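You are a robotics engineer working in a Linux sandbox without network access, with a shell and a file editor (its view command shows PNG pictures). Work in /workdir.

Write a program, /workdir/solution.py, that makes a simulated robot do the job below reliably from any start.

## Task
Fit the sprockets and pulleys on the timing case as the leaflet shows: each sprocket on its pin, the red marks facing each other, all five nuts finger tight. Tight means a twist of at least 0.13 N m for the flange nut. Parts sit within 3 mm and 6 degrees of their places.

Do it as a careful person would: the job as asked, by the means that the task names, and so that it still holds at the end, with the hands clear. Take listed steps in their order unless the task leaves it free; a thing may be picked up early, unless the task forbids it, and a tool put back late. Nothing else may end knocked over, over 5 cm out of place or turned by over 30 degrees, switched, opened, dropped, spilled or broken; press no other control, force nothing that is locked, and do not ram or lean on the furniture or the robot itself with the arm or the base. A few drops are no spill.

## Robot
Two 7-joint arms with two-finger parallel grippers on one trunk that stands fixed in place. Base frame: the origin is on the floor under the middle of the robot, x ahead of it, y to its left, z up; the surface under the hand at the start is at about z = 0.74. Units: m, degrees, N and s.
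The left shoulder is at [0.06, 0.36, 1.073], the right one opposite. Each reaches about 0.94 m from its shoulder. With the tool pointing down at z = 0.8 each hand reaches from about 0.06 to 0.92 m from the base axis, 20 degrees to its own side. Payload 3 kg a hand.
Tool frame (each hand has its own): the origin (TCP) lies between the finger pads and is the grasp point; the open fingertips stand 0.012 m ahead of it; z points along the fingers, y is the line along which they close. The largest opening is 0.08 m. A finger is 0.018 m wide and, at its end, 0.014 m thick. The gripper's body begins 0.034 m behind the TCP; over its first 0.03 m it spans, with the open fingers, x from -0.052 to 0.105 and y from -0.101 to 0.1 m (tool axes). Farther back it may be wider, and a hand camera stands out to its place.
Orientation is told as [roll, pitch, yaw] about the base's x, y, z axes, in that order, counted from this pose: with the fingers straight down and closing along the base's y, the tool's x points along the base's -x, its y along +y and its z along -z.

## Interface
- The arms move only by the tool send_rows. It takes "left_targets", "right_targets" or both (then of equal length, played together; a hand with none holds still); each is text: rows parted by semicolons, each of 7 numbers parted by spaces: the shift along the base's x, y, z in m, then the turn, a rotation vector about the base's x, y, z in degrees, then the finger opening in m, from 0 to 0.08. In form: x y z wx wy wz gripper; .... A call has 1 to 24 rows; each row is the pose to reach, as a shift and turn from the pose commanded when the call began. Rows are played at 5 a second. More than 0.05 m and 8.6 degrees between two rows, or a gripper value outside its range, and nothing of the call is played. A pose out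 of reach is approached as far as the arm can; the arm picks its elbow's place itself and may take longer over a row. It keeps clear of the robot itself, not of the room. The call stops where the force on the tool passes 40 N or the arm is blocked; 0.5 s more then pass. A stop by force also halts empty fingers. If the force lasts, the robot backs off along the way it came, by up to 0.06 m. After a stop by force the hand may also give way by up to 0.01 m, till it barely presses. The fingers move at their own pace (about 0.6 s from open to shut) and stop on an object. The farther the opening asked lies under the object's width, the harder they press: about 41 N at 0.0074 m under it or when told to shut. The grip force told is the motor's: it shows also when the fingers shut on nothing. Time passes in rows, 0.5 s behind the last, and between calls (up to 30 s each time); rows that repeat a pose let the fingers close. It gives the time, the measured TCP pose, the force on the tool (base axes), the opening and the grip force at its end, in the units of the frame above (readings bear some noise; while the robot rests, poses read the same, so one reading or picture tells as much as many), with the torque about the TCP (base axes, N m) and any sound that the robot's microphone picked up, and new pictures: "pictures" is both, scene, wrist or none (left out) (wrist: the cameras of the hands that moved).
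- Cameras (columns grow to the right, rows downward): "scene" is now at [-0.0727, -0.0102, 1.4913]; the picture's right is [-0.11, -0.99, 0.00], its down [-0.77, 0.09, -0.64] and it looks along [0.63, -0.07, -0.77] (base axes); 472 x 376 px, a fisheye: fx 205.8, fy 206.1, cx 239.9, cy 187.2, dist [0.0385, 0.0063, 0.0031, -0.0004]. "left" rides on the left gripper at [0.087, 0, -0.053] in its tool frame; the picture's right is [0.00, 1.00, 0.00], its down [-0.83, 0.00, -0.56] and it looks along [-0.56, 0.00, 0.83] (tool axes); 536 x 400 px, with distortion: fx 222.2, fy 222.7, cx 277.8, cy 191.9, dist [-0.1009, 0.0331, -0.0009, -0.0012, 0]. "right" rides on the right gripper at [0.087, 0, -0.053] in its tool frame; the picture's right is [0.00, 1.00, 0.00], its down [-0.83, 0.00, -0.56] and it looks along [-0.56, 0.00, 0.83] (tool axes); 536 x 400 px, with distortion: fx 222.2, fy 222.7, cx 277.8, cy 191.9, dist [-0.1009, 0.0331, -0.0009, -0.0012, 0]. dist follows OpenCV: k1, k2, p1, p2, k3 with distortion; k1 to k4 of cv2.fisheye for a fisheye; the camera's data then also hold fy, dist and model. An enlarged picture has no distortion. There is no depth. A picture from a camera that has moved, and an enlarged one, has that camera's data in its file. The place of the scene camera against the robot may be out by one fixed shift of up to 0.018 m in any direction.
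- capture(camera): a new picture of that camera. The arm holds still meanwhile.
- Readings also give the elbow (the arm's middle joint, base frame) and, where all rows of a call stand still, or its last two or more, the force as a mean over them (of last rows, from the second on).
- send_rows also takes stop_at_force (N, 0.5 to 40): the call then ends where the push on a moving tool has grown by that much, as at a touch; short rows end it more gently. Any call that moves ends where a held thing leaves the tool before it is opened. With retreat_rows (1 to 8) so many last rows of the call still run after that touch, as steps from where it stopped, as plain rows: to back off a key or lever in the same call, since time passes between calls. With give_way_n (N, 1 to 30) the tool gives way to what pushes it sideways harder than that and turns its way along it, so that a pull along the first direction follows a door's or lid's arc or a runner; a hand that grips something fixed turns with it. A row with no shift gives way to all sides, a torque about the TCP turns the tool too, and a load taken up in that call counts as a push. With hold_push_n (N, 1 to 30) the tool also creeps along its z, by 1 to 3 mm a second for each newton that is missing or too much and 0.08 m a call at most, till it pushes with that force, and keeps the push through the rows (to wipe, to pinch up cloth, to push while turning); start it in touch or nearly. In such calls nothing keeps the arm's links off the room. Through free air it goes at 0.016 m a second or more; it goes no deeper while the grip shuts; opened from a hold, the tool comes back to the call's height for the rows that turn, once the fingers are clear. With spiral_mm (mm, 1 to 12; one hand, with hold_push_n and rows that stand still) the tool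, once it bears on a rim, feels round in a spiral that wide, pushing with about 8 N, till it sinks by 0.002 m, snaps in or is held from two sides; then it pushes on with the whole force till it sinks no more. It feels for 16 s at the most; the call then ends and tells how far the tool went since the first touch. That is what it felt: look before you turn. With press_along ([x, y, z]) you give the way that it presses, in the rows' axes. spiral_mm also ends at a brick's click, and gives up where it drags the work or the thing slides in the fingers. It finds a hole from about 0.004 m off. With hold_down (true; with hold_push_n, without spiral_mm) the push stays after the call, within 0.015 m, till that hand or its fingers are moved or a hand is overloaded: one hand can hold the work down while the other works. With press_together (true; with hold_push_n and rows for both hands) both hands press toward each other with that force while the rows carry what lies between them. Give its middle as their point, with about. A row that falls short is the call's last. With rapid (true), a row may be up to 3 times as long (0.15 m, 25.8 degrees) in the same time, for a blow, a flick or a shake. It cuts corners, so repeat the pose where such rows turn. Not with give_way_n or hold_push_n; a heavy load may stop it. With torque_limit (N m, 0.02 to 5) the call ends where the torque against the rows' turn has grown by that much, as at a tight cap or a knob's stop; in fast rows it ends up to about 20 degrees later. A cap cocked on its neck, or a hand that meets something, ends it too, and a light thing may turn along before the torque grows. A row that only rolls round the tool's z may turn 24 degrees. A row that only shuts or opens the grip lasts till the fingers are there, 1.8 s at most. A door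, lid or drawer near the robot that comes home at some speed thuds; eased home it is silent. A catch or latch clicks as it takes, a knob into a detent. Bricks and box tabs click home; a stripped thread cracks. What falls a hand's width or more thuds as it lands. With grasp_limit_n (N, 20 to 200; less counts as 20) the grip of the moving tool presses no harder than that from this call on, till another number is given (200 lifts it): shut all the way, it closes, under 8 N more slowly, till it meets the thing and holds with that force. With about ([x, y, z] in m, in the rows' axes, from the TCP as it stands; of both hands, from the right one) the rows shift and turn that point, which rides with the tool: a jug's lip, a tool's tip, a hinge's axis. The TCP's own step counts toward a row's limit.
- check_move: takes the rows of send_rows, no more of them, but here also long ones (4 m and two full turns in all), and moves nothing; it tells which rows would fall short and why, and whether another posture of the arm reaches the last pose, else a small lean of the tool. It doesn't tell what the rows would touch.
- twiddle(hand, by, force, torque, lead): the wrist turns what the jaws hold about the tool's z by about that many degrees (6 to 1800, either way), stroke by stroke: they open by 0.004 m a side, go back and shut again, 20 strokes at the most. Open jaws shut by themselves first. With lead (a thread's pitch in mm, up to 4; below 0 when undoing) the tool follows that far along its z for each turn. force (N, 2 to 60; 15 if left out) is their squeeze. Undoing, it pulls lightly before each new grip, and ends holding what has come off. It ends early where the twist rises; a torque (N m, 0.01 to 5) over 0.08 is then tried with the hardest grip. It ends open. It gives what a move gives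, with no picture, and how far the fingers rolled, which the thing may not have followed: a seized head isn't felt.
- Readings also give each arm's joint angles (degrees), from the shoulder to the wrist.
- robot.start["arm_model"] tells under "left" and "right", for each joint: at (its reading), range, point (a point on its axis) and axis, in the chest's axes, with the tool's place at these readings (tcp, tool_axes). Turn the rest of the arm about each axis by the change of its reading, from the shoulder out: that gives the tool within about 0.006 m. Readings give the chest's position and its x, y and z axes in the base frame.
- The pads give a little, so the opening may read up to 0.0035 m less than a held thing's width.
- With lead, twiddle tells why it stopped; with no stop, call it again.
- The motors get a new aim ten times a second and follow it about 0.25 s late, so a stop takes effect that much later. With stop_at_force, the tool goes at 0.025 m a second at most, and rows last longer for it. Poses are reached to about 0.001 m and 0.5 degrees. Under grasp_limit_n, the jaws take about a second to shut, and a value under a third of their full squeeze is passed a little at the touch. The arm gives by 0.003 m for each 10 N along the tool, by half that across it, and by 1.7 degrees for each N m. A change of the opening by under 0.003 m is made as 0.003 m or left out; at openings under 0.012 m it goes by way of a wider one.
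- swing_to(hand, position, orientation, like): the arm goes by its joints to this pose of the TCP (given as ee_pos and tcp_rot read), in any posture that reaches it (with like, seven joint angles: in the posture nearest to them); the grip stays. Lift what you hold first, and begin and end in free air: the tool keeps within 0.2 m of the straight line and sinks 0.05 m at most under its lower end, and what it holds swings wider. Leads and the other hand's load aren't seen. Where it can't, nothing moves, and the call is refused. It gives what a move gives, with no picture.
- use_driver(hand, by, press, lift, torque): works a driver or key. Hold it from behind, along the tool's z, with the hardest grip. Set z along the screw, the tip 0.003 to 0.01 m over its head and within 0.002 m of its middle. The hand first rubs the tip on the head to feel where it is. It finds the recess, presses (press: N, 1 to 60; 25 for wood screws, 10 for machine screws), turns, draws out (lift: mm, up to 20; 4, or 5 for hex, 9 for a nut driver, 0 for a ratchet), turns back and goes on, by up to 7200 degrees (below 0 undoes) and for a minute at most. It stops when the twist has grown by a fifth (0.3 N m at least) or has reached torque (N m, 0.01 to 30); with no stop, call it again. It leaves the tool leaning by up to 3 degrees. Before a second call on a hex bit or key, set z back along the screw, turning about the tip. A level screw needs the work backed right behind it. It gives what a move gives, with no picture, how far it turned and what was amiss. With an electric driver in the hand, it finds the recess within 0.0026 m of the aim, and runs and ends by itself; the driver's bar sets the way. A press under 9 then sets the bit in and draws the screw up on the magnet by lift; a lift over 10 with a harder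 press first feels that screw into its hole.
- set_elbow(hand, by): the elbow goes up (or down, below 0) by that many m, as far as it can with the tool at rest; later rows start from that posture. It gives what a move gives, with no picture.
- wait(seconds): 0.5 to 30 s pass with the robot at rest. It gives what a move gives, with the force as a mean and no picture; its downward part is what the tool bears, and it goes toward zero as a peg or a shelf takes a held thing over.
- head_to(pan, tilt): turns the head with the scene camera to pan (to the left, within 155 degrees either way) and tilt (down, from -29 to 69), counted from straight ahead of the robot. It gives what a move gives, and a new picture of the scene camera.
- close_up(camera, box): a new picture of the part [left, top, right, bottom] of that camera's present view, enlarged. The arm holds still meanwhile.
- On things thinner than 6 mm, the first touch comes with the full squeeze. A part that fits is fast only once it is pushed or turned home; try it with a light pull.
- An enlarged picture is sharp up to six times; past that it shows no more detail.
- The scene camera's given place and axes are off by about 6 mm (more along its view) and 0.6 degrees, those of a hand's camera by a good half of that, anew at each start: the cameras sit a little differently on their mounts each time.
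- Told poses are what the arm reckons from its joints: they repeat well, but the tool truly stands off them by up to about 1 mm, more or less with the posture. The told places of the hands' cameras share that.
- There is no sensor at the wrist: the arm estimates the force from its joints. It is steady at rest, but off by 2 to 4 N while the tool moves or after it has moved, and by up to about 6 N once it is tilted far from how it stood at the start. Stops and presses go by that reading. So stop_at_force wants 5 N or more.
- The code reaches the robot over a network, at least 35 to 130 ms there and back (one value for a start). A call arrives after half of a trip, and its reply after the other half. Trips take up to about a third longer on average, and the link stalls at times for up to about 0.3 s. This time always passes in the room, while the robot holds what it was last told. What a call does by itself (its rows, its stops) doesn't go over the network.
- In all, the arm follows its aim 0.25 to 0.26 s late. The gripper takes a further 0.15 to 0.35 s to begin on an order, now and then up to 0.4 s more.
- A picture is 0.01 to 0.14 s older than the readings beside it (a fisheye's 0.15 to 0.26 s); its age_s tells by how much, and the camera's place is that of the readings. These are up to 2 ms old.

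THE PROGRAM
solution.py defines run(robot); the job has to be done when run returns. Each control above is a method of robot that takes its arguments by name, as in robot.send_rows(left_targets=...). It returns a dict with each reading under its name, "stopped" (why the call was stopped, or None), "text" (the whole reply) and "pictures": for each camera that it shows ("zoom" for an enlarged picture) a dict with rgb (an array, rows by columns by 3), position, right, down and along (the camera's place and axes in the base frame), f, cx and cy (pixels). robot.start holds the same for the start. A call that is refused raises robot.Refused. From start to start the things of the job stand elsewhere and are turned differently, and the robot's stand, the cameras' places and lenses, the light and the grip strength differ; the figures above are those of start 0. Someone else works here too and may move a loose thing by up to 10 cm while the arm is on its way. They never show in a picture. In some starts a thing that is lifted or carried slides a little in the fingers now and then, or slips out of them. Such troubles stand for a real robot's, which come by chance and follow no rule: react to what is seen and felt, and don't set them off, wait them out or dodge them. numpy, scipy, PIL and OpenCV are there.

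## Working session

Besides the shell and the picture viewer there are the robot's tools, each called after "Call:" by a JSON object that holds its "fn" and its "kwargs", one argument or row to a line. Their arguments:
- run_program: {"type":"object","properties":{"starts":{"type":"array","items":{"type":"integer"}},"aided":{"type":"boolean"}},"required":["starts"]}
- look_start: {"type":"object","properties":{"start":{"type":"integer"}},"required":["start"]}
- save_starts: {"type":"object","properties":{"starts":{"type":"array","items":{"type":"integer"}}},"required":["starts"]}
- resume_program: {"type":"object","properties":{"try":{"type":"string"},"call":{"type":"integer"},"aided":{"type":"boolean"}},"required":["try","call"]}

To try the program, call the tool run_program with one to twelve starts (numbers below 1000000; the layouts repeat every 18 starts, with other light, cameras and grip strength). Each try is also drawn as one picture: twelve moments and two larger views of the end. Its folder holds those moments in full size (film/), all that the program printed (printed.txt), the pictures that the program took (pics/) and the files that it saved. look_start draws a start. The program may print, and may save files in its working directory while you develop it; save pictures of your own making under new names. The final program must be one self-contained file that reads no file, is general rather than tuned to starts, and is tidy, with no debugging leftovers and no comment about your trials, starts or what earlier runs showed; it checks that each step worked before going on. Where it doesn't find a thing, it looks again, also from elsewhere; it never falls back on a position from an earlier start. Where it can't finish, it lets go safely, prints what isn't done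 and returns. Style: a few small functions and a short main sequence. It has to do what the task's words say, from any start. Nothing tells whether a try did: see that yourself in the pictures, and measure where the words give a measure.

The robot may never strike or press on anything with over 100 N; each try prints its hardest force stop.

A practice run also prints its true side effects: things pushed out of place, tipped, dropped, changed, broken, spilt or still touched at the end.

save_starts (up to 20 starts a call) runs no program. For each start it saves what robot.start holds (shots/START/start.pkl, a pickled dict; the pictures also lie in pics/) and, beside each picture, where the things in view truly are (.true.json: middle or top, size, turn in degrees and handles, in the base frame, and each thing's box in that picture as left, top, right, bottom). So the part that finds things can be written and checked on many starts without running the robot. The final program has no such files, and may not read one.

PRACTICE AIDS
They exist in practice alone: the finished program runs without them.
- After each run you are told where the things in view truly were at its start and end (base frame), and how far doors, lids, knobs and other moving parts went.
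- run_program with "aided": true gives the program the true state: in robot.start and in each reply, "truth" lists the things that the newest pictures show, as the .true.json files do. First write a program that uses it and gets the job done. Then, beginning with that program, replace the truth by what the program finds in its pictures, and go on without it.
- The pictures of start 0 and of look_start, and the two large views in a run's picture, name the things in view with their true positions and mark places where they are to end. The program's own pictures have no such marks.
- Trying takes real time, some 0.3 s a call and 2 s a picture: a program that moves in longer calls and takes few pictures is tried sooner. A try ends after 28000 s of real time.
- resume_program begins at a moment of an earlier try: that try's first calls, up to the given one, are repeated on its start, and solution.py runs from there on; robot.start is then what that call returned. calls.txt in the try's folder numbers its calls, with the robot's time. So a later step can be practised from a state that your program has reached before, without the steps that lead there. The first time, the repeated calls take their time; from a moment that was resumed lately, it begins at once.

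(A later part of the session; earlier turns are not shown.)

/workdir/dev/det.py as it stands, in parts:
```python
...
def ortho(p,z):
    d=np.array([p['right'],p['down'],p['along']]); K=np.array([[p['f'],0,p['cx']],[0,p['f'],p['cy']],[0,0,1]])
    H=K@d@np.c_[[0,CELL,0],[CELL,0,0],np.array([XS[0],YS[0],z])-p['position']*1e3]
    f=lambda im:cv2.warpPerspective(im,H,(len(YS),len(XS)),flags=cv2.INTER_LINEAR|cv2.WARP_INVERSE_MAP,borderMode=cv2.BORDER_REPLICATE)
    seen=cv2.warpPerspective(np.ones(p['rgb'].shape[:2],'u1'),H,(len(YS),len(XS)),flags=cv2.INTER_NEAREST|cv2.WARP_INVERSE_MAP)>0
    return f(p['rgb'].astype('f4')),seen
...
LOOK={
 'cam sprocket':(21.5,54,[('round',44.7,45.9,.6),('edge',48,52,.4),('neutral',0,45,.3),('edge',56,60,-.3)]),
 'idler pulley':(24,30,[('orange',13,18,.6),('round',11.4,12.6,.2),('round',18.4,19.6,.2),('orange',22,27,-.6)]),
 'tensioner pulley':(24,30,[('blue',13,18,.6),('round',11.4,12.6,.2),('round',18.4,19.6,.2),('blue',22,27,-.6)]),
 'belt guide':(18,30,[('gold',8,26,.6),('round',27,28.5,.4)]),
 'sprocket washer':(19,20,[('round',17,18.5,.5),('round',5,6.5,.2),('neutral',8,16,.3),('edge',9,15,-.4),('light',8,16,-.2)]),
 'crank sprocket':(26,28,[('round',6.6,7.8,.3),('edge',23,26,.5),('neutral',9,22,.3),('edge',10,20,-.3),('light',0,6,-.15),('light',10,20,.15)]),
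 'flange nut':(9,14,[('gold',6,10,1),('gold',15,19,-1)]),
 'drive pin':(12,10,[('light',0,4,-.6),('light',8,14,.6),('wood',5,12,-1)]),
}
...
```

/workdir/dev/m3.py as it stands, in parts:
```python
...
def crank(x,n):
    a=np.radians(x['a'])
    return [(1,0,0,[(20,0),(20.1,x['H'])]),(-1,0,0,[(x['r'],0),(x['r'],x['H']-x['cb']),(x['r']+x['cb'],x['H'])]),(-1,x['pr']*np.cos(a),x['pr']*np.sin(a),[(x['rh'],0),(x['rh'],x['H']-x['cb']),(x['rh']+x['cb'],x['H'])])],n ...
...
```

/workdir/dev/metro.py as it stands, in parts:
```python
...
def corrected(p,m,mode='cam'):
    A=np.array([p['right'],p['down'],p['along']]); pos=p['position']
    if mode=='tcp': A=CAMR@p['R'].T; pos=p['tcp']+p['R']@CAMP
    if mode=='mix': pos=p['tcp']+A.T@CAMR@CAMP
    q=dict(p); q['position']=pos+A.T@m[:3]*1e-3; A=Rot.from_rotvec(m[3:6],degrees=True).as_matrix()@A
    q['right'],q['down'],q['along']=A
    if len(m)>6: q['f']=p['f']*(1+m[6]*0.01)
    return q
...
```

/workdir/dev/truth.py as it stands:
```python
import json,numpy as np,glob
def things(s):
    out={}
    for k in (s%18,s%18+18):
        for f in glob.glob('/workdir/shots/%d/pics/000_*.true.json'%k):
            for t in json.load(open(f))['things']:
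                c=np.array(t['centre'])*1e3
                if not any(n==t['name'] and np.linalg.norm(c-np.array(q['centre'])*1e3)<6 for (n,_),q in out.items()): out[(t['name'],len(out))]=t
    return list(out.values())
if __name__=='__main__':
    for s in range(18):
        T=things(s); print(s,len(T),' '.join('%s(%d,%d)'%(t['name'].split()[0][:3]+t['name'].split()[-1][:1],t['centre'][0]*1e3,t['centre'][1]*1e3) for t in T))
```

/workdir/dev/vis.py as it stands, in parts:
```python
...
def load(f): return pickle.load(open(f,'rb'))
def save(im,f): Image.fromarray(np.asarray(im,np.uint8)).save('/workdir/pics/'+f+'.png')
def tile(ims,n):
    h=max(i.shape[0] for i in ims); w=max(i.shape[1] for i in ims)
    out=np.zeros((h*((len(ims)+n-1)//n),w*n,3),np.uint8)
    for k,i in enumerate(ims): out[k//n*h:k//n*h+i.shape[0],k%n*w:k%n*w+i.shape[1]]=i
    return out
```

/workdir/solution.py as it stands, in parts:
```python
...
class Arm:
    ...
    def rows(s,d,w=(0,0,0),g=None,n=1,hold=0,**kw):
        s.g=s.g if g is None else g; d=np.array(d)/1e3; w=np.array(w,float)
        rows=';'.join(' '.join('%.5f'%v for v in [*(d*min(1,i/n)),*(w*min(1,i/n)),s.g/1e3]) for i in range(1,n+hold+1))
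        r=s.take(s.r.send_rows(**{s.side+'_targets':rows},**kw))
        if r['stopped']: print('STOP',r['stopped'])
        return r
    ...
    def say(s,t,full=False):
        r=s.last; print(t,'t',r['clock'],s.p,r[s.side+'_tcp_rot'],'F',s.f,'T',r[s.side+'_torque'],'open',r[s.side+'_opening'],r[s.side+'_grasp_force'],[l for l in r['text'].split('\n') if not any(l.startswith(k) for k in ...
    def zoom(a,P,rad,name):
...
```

View /workdir/pics/t.png

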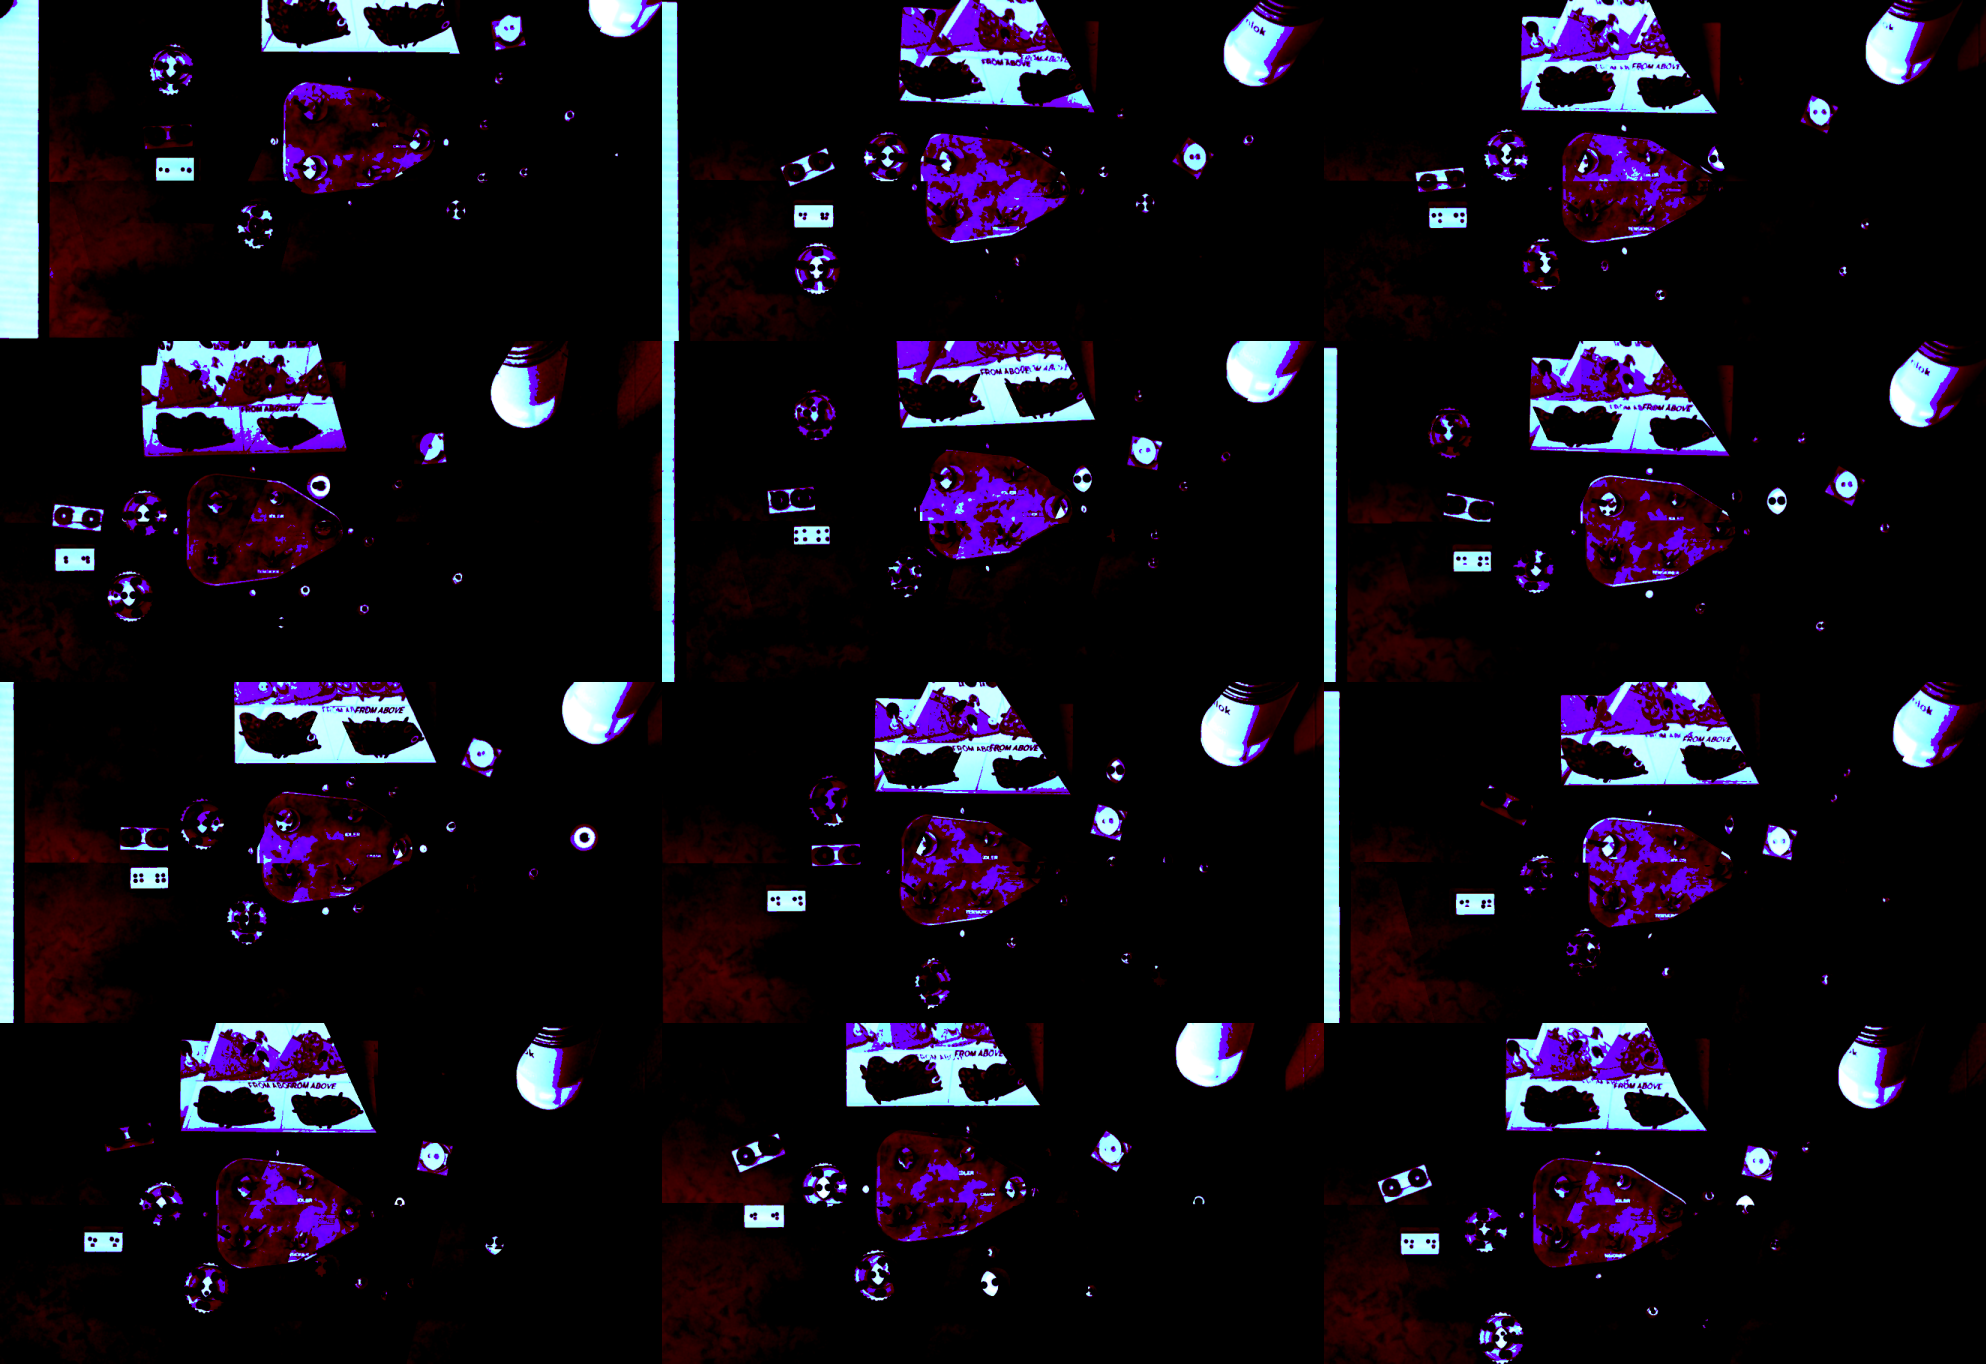

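View /workdir/pics/t2.png

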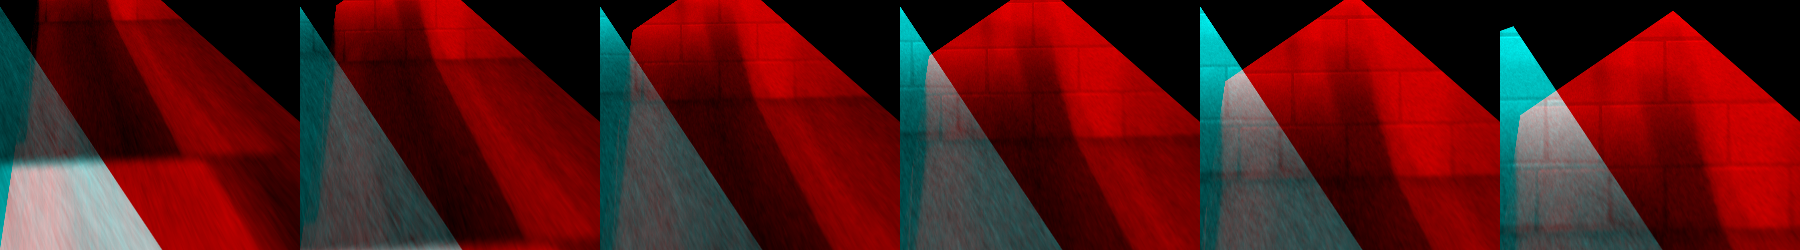

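```bash
cd /workdir/dev && cat > m5.py <<'E'
from metro import *
MR=np.array([-5.26,-1.92,-1.2,0.2,-0.39,-0.1]); ML=np.array([1.45,-1.07,-2.2,-0.16,-0.1,0.2])
STUD=np.array([[57,0],[-57,0],[0,-225],[-66,-117],[66,-130]],float); c=np.array([710.05,12.4])
ims=[]
for f,m,z in (('s5',MR,760),('s1',ML,760),('s5',MR,750),('s1',ML,750)):
    p=corrected(load('../runs/011_start0/%s.pkl'%f),m,'mix'); res=0.45
    im=ortho(p,(0.71,-0.09),(0.16,0.21),res/1e3,z/1e3)
    px=lambda P:np.c_[(120-P[:,1])/res,(870-P[:,0])/res]
    if z==760:
        a=np.linspace(0,6.283,90); P=np.vstack([s+c+r*np.c_[np.cos(a),np.sin(a)] for s,r in zip(STUD,(58,58,38,36,36))])
        h=cv2.convexHull(px(P).astype('i4')); cv2.polylines(im,[h],True,(255,0,255),1)
    else:
        for q in px(np.array([[0,70],[0,-275],[122,-82],[-124,-83]])+c): cv2.circle(im,tuple(q.astype(int).tolist()),int(11/res),(255,0,255),1)
    ims.append(im)
save(tile(ims,2),'t')
E
python3 m5.py
```

```text
(no output)
```

View /workdir/pics/t.png

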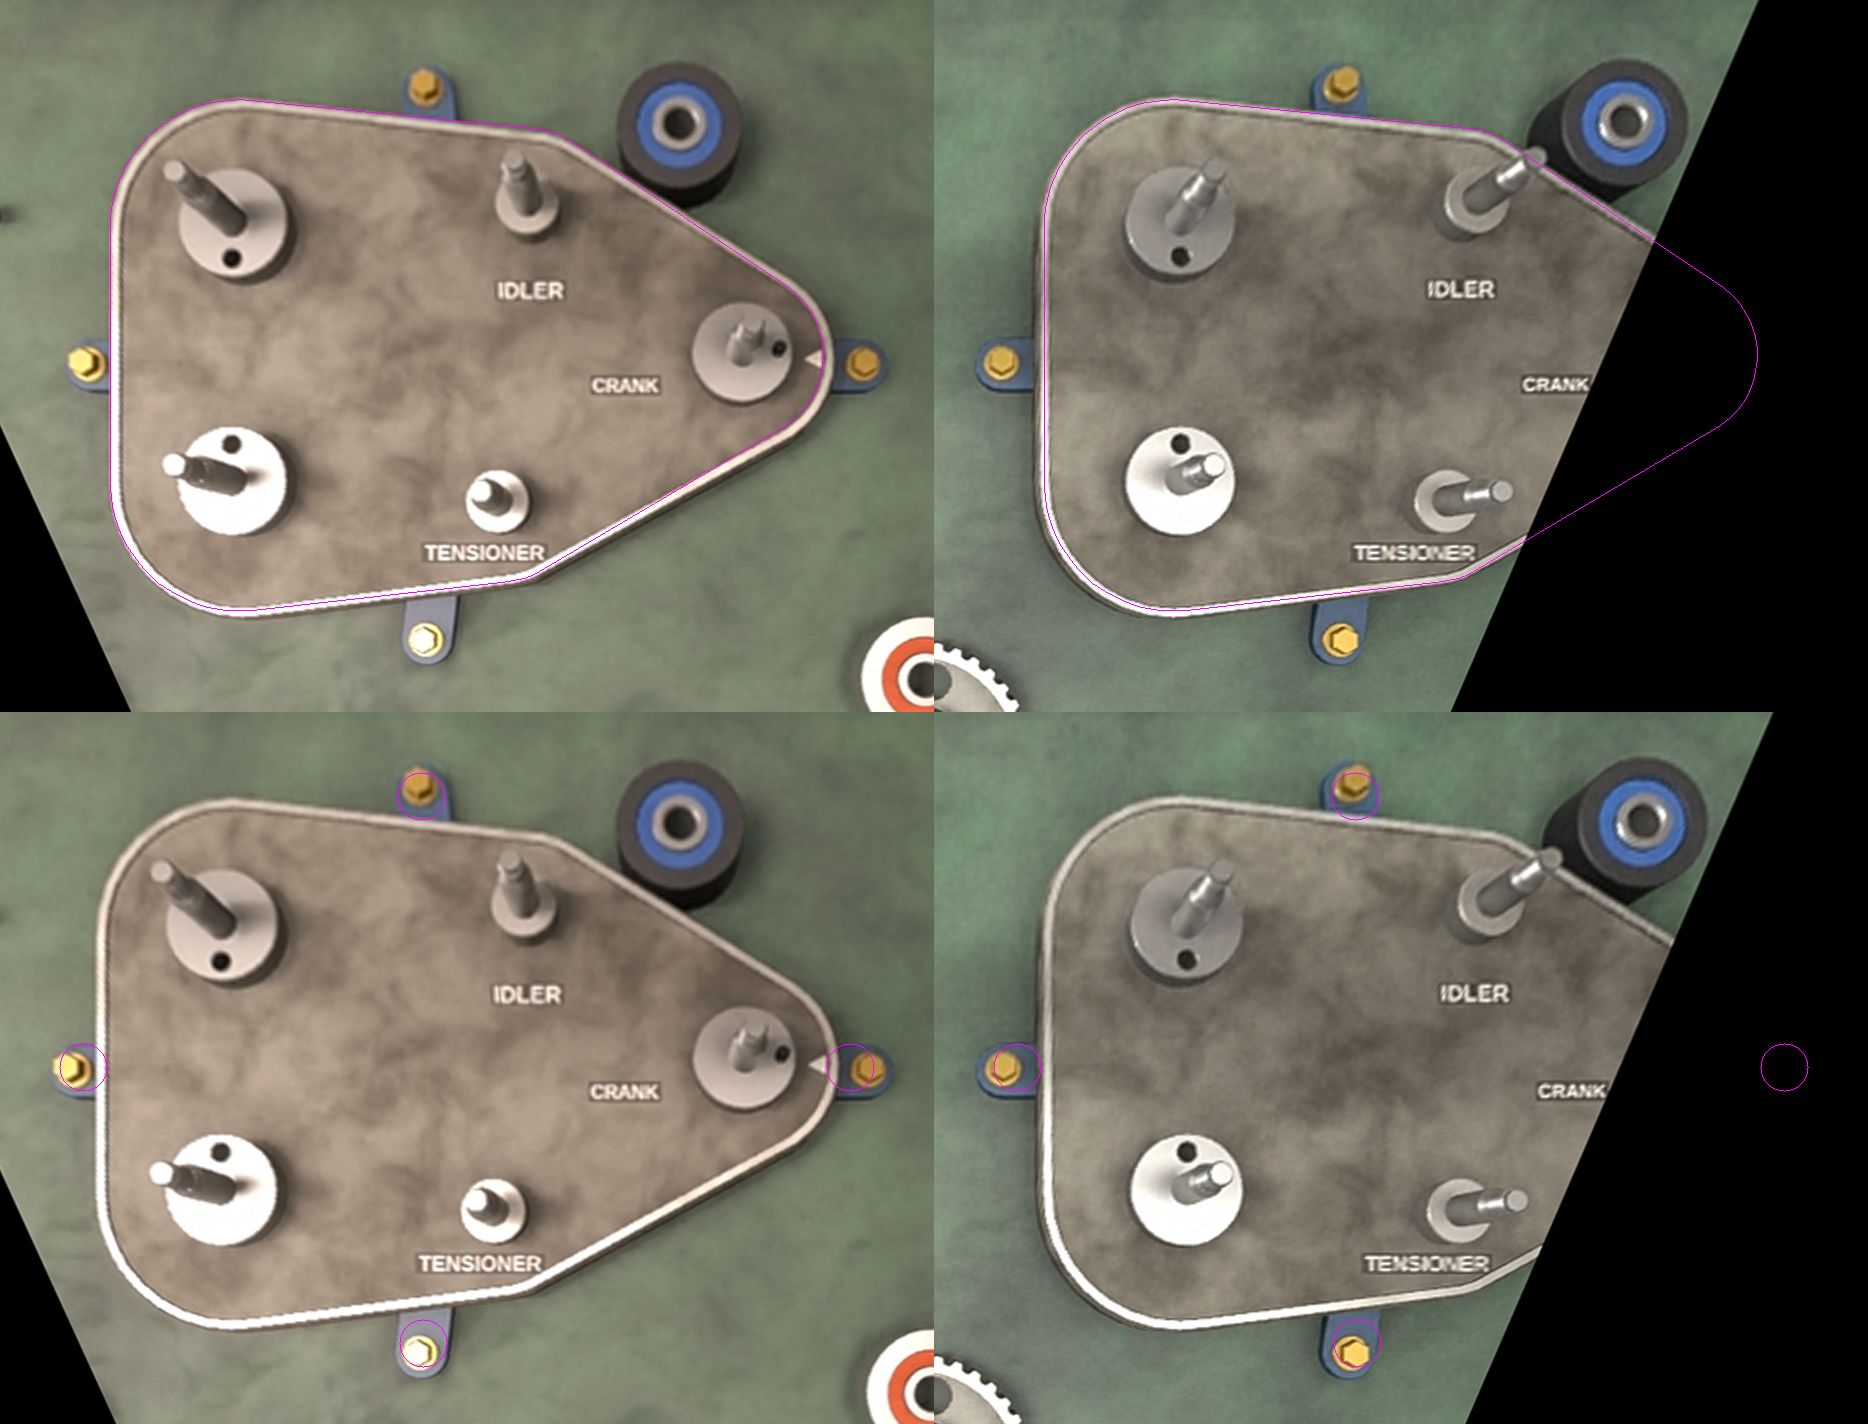

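```bash
cd /workdir/dev && ls ../runs/008_start0/ && python3 -c "
from vis import *
ims=[]
for n in ('hand_0_8','hand_-90_8','hand_-90_2'):
    p=load('../runs/008_start0/%s.pkl'%n); print({k:v for k,v in p.items() if k!='rgb'}); ims.append(cv2.resize(p['rgb'][::-1,::-1],None,fx=1.3,fy=1.3))
save(tile(ims,3),'t')
"; tail -22 ../runs/008_start0/solution.py
```

```text
calls.txt
film
film.png
fing_-90_2.pkl
fing_-90_2.png
fing_-90_8.pkl
fing_-90_8.png
fing_0_8.pkl
fing_0_8.png
hand_-90_2.pkl
hand_-90_2.png
hand_-90_8.pkl
hand_-90_8.png
hand_0_8.pkl
hand_0_8.png
own.pkl
own.png
pics
printed.txt
solution.py
{'position': array([ 0.55  , -0.197 ,  0.9678]), 'right': array([-1.    ,  0.003 , -0.0025]), 'down': array([-0.0021,  0.0992,  0.9951]), 'along': array([ 0.0033,  0.9951, -0.0991]), 'f': 552.1, 'cx': 268.0, 'cy': 152.6, 'age_s': 0.036, 'tcp': array([ 0.5497, -0.0992,  1.0005]), 'R': array([[ 0.0022344 , -0.99998826,  0.00429947],
       [-0.6401058 ,  0.00187299,  0.76828449],
       [-0.76828352, -0.00446877, -0.6400941 ]]), 'side': 'right', 'box': [174, 132, 381, 286]}
{'position': array([ 0.55  , -0.197 ,  0.9678]), 'right': array([-1.    ,  0.0029, -0.0023]), 'down': array([-0.002 ,  0.0992,  0.9951]), 'along': array([ 0.0031,  0.9951, -0.0991]), 'f': 552.1, 'cx': 268.0, 'cy': 152.6, 'age_s': 0.025, 'tcp': array([ 0.5497, -0.0992,  1.0005]), 'R': array([[ 0.0022344 , -0.99998826,  0.00429947],
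       [-0.6401058 ,  0.00187299,  0.76828449],
       [-0.76828352, -0.00446877, -0.6400941 ]]), 'side': 'right', 'box': [174, 132, 381, 286]}
{'position': array([ 0.55  , -0.197 ,  0.9678]), 'right': array([-1.    ,  0.0029, -0.0023]), 'down': array([-0.002 ,  0.0991,  0.9951]), 'along': array([ 0.0031,  0.9951, -0.0991]), 'f': 552.1, 'cx': 268.0, 'cy': 152.6, 'age_s': 0.041, 'tcp': array([ 0.5497, -0.0992,  1.0005]), 'R': array([[ 0.0022344 , -0.99998826,  0.00429947],
       [-0.6401058 ,  0.00187299,  0.76828449],
       [-0.76828352, -0.00446877, -0.6400941 ]]), 'side': 'right', 'box': [174, 132, 381, 286]}
    Image.fromarray(np.asarray(r['pictures'][c]['rgb'],np.uint8)).save(n+'.png')
    pickle.dump(r['pictures'][c],open(n+'.pkl','wb'))
CAMP=np.array([0.087,0,-0.053]); CAMR=np.array([[0,1,0],[-0.827,0,-0.562],[-0.562,0,0.827]])
def pix(a,P):
    d=CAMR@(a.mR.T@(np.asarray(P)-a.mp)-CAMP); x,y=d[:2]/d[2]; r2=x*x+y*y; s=1-0.1009*r2+0.0331*r2*r2
    return x*s*222.2+277.8,y*s*222.7+191.9,d[2]
def zoom(a,P,rad,name):
    u,v,z=pix(a,P); h=max(rad/z*222,34); 
    box=[int(max(0,u-h*1.34)),int(max(0,v-h)),int(min(536,u+h*1.34)),int(min(400,v+h))]
    r=a.r.close_up(camera=a.side,box=box); p=r['pictures']['zoom']; p['tcp']=a.mp; p['R']=a.mR; p['side']=a.side; p['box']=box
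    sv(r,name); return p
def run(robot):
    L=Arm(robot,'left'); Rr=Arm(robot,'right')
    L.go([0.55,0.18,0.90],rpy(0,0,0))
    Rr.go([0.55,-0.2,1.0],rpy(0,0,90))
    Rr.go([0.55,-0.10,1.0],rpy(0,-50,90))
    print(Rr.last['text'])
    for y,g in ((0,0.08),(-90,0.08),(-90,0.02)):
        L.go(R=rpy(0,0,y),g=g); L.go(); L.go()
        p=zoom(Rr,[0.55,0.18,0.96],0.13,'hand_%d_%d'%(y,g*100)); print(L.mp,L.last['left_tcp_rot'])
        p=zoom(Rr,[0.55,0.18,0.92],0.03,'fing_%d_%d'%(y,g*100))
    r=robot.capture(camera='left'); sv(r,'own','left')
```

View /workdir/pics/t.png

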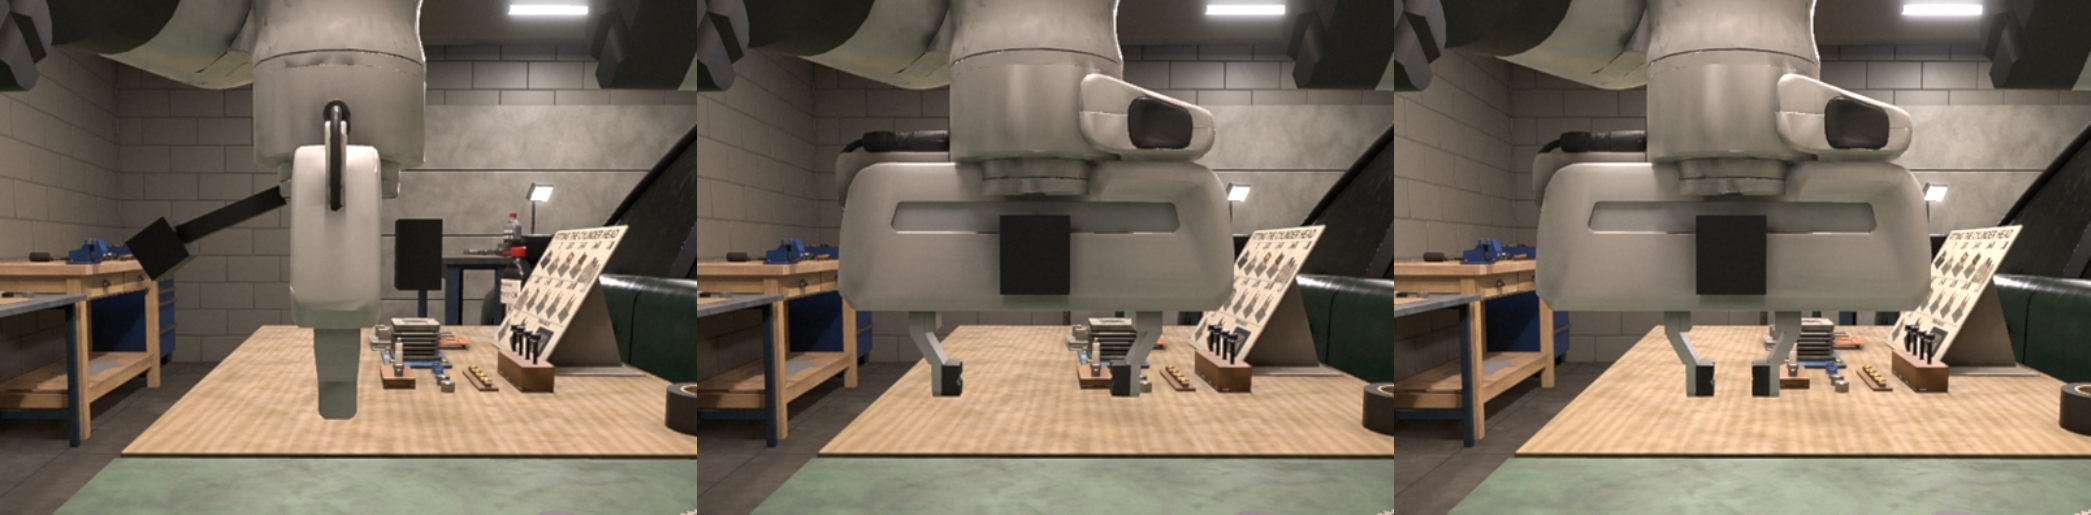

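```bash
cd /workdir/dev && cat > main.py <<'E'
"""Fit the pins, sprockets, washers, guide, pulleys and nuts on the timing case.

Lengths are in mm and angles in degrees. A pose is [x, y, z, yaw, tilt]: a part's pose is that of
the middle of its underside, a hand's that of its TCP (tilt 0: fingers straight down).
"""
from collections import namedtuple
from functools import cached_property
from itertools import product

import cv2
import numpy as np
from scipy.optimize import least_squares
from scipy.spatial.transform import Rotation

# ------------------------------------------------------------------ the parts and their places

# A turned body: profile is [(radius, height), ...]; a hollow one is cut out of those before it.
Solid = namedtuple('Solid', 'profile x y hollow hexagon drawn', defaults=(0, 0, False, False, True))
# grip: width between the pads. tips: heights of the fingertips over the underside, the usual one first.
# key: the solid that shows how the part is turned. look: its rings seen from above, at the height level.
Kind = namedtuple('Kind', 'name radius height grip tips solids key level look')
Seat = namedtuple('Seat', 'kind where pose entry')
Part = namedtuple('Part', 'kind pose')


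def bore(radius, height, chamfer, x=0):
    wide = radius + chamfer
    return Solid([(radius, 0), (radius, height - chamfer), (wide, height)], x, hollow=True)


def disc(radius, bottom, top, chamfer):
    return Solid([(radius, bottom), (radius, top - chamfer), (radius - chamfer, top)])


def pulley(name, colour):
    solids = [disc(28, 1.5, 24.5, 0.6), Solid([(19, 23.3), (19, 24.5)], hollow=True), disc(12, 0, 26, 0.5),
              bore(7.2, 26, 1)]
    look = [(colour, 13, 18, .6), ('round', 11.4, 12.6, .2), ('round', 18.4, 19.6, .2), (colour, 22, 27, -.6)]
    return Kind(name, 28, 26, 56, (12,), solids, None, 24, look)


PIN = Kind('drive pin', 4, 24, 8, (15.5, 9), [Solid([(4, 1.5), (4, 22.5), (3, 24)])], None, 12,
           [('light', 0, 4, -.9), ('light', 8, 14, .9), ('wood', 5, 12, -1.5)])
CAM = Kind('cam sprocket', 52, 30, 46, (15.5,),
           [Solid([(50, 0), (50, 21.5)], drawn=False), Solid([(45.3, 13), (45.3, 21.5)], hollow=True),
            disc(23, 13, 30, 0.6), bore(7.2, 30, 0.5), bore(4.35, 30, 0, x=16)], -1, 21.5,
           [('round', 44.7, 45.9, .5), ('edge', 48, 52, .35), ('grey', 0, 45, .2), ('edge', 56, 60, -.3)])
WASHER = Kind('sprocket washer', 18, 5, 36, (-1,), [disc(18, 0.5, 5, 0.6), bore(5.4, 5, 0.8)], None, 19,
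              [('round', 17, 18.5, .6), ('round', 5, 6.5, .25), ('grey', 8, 16, .2), ('edge', 9, 15, -.4),
               ('light', 8, 16, -.2)])
CRANK = Kind('crank sprocket', 26, 26, 52, (12,),
             [Solid([(24.5, 0), (24.5, 26)], drawn=False), bore(7.2, 26, 0.5), bore(3.3, 26, 0, x=15.5)], -1, 26,
             [('round', 6.6, 7.8, .3), ('edge', 23, 26, .45), ('grey', 9, 22, .2), ('edge', 10, 20, -.3),
              ('light', 0, 6, -.15), ('light', 10, 20, .15)])
GUIDE = Kind('belt guide', 28, 4, 56, (-1,), [disc(28, 0.5, 4, 0.6), bore(5.4, 4, 0.9)], None, 18,
             [('gold', 8, 26, .6), ('round', 27, 28.5, .4)])
TENSIONER = pulley('tensioner pulley', 'blue')
IDLER = pulley('idler pulley', 'orange')
NUT = Kind('flange nut', 11, 13, 17, (3.4,),
           [Solid([(11, 0), (11, 2.4)]), Solid([(8, 2.4), (8, 12.6)], hexagon=True), bore(5.2, 12.6, 0.6)], 1, 9,
           [('gold', 6, 10, 1), ('gold', 15, 19, -1)])
KINDS = (CAM, IDLER, TENSIONER, GUIDE, WASHER, CRANK, NUT, PIN)

# The case's frame: on the table between the two cam studs, with y pointing away from the crank.
PLATE, RIM, HUB, REST = 16, 20, 28, 14
Stud = namedtuple('Stud', 'name x y hub shank tip rim')
FAR, NEAR, CRANK_STUD, TENSIONER_STUD, IDLER_STUD = STUDS = (
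    Stud('far cam', 57, 0, 24, 55, 73, 60), Stud('near cam', -57, 0, 24, 55, 73, 60),
    Stud('crank', 0, -225, 22, 51, 68, 42), Stud('tensioner', -66, -117, 14, 51, 64, 38),
    Stud('idler', 66, -130, 14, 51, 64, 38))
BOLTS = ((0, 74), (0, -282), (126, -81), (-128, -81))
CASE = [solid._replace(x=s.x, y=s.y) for s in STUDS for solid in (
    disc(s.hub, PLATE, HUB, 0.6),
    Solid([(7, HUB), (7, s.shank), (4.9, s.shank + 3), (4.9, s.tip - 1.8), (4, s.tip)]))]
CASE += [Solid([(4.15, PLATE), (4.15, HUB - 0.6), (4.75, HUB)], x, hollow=True) for x in (41, -41)]


def on_stud(kind, stud, height, yaw=0):
    return Seat(kind, stud.name, (stud.x, stud.y, height, yaw, 0), stud.tip)


SEATS = (Seat(PIN, FAR.name, (41, 0, PLATE, 0, 0), HUB), Seat(PIN, NEAR.name, (-41, 0, PLATE, 180, 0), HUB),
         on_stud(CAM, FAR, HUB, 180), on_stud(CAM, NEAR, HUB, 0),
         on_stud(WASHER, FAR, 58), on_stud(WASHER, NEAR, 58),
         on_stud(CRANK, CRANK_STUD, HUB, -90), on_stud(GUIDE, CRANK_STUD, 54),
         on_stud(TENSIONER, TENSIONER_STUD, HUB), on_stud(IDLER, IDLER_STUD, HUB),
         on_stud(NUT, FAR, 63), on_stud(NUT, NEAR, 63), on_stud(NUT, CRANK_STUD, 58),
         on_stud(NUT, TENSIONER_STUD, 54), on_stud(NUT, IDLER_STUD, 54))

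TABLE = 740                  # rough height of the table; the cameras measure it
TRAVEL, OVERVIEW = 872, 1090  # heights of the TCP that clear the studs, and everything
TALL, LEAFLET_LEAN = 275, 0.26
PITCH, TWIST = 1.5, 0.3      # the nuts' thread, and the torque in N m that they get


class Trouble(Exception):
    """A step did not go as planned."""


# ------------------------------------------------------------------ geometry

FINGERS_DOWN = np.diag([-1., 1, -1, 1])


def rigid(rotation, position):
    matrix = np.eye(4)
    matrix[:3, :3], matrix[:3, 3] = rotation, position
    return matrix


def frame(pose):
    return rigid(Rotation.from_euler('ZY', pose[3:5], degrees=True).as_matrix(), pose[:3])


def tool_frame(pose):
    return frame(pose) @ FINGERS_DOWN


def apply(matrix, points):
    return np.asarray(points, float) @ matrix[:3, :3].T + matrix[:3, 3]


def chain(pose, local):
    """The pose that is given as local in the level frame of pose."""
    return np.r_[apply(frame([*pose[:4], 0]), local[:3]), pose[3] + local[3], local[4]]


def at_height(pose, z):
    return np.r_[pose[:2], z, pose[3:]]


def wrap(angle):
    return (angle + 180) % 360 - 180


def circle(x, y, radius, z, spacing=3):
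    a = np.linspace(0, 2 * np.pi, max(8, int(6.3 * radius / spacing)), endpoint=False)
    return np.c_[x + radius * np.cos(a), y + radius * np.sin(a), np.full(len(a), z)]


def border(corners, spacing):
    """Points along a closed polygon."""
    return np.vstack([np.linspace(a, b, int(np.linalg.norm(b - a) / spacing) + 1, endpoint=False)
                      for a, b in zip(corners, np.roll(corners, -1, 0))])


def hull(points):
    return cv2.convexHull(np.float32(points[:, :2]))[:, 0]


def depth_in(polygon, point):
    return cv2.pointPolygonTest(polygon, (float(point[0]), float(point[1])), True)


def swell(solid, angle):
    """How much farther than its profile a solid reaches in that direction."""
    return 1 / np.cos((angle + np.pi / 6) % (np.pi / 3) - np.pi / 6) if solid.hexagon else np.ones_like(angle)


def inside(solids, points):
    within = np.zeros(points.shape[:-1], bool)
    for s in solids:
        radii, heights = np.transpose(s.profile)
        x, y, z, skin = points[..., 0] - s.x, points[..., 1] - s.y, points[..., 2], -0.1 if s.hollow else 0.1
        here = np.hypot(x, y) < np.interp(z, heights, radii) * swell(s, np.arctan2(y, x)) - 2 * skin
        here &= (z > heights[0] + skin) & (z < heights[-1] - skin)
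        within = within & ~here if s.hollow else within | here
    return within


def outline(solids, eye):
    """Points and tangents along those edges of the solids that can be seen from eye."""
    lines = []
    for s in (s for s in solids if s.drawn):
        for radius, z in s.profile:
            a = np.linspace(0, 2 * np.pi, 6 * max(4, int(radius / 2)) + 1)
            r = radius * swell(s, a)
            lines.append(np.c_[s.x + r * np.cos(a), s.y + r * np.sin(a), np.full(len(a), z)])
        for (r0, z0), (r1, z1) in zip(s.profile, s.profile[1:]):
            if r0 == r1 and not s.hollow and not s.hexagon:
                bearing, away = np.arctan2(eye[1] - s.y, eye[0] - s.x), np.hypot(eye[1] - s.y, eye[0] - s.x)
                for a in bearing + np.arccos(min(1, r0 / away)) * np.array([-1, 1]):
                    x, y = s.x + r0 * np.cos(a), s.y + r0 * np.sin(a)
                    lines.append(np.linspace((x, y, z0), (x, y, z1), int(z1 - z0) + 1))
    points = np.vstack([(line[1:] + line[:-1]) / 2 for line in lines])
    tangents = np.vstack([np.diff(line, axis=0) for line in lines])
    rays = (eye - points) / np.linalg.norm(eye - points, axis=1, keepdims=True)
    seen = ~inside(solids, points[:, None] + rays[:, None] * np.geomspace(0.3, 60, 30)[:, None]).any(1)
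    return points[seen], tangents[seen]


# ------------------------------------------------------------------ pictures

CELL = 1.25                  # side of a pixel in the maps of the table
MAP_X, MAP_Y = np.arange(290, 1010, CELL), np.arange(-720, 660, CELL)


def ramp(value, zero, one):
    return np.clip((value - zero) / (one - zero), 0, 1).astype(np.float32)


def gradient(image, blur):
    image = cv2.GaussianBlur(16 * np.sqrt(image + 4), (0, 0), blur)
    return (cv2.Sobel(image, -1, 1, 0) + 1j * cv2.Sobel(image, -1, 0, 1)) / 8


def edge_field(slope):
    """Complex: the size (0 to 1) tells how clear an edge is, the angle is twice that of its normal."""
    energy = (slope * slope).mean(2)
    return (energy / (np.abs(energy) + 6)).astype(np.complex64)


def tint(image):
    """Redness, blueness and brightness, as logarithms."""
    red, green, blue = cv2.split(np.log(cv2.GaussianBlur(image, (0, 0), 0.8) + 6))
    return np.dstack([red - green, blue - green, green])


def ring_mean(layer, inner, outer):
    """The mean over a ring about each cell of a map; of an edge field, how well it runs along the ring."""
    n = int(outer / CELL) + 1
    y, x = np.mgrid[-n:n + 1, -n:n + 1] * CELL
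    ring = ramp(np.hypot(x, y) - inner, -.6, .6) * ramp(outer - np.hypot(x, y), -.6, .6)
    ring, twice = ring / ring.sum(), 2 * np.arctan2(y, x)
    if np.iscomplexobj(layer):
        return cv2.filter2D(layer.real, -1, ring * np.cos(twice)) + cv2.filter2D(layer.imag, -1, ring * np.sin(twice))
    return cv2.filter2D(layer, -1, ring)


def map_points(cells):
    """Base x and y of map cells that are given as (column, row)."""
    return np.reshape(cells, (-1, 2))[:, ::-1] * CELL + (MAP_X[0], MAP_Y[0])


def map_cells(points):
    return np.int32(np.round((points[..., :2] - (MAP_X[0], MAP_Y[0])) / CELL))[..., ::-1]


def peaks(score, floor):
    rows, columns = np.nonzero((score >= cv2.dilate(score, np.ones((15, 15), np.uint8))) & (score > floor))
    return sorted(zip(score[rows, columns], map(tuple, map_points(np.c_[columns, rows]))), reverse=True)


def camera_axes(picture):
    return np.transpose([picture[axis] for axis in ('right', 'down', 'along')])


class View:
    """An enlarged picture from a hand's camera, with the tool's place when it was taken."""

    def __init__(self, hand, picture):
        self.hand = hand
        self.image = np.asarray(picture['rgb'], np.float32)
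        self.lens = np.array([[picture['f'], 0, picture['cx']], [0, picture['f'], picture['cy']], [0, 0, 1]])
        self.tool = rigid(camera_axes(picture) @ hand.told_mount[:3, :3].T, hand.pose[:3])

    @property
    def camera(self):
        return self.tool @ self.hand.mount

    @cached_property
    def slope(self):
        return gradient(self.image, 1)

    @cached_property
    def edges(self):
        field = edge_field(self.slope)
        return cv2.GaussianBlur(field.real, (0, 0), 1.2) + 1j * cv2.GaussianBlur(field.imag, (0, 0), 1.2)

    def pixels(self, model, points):
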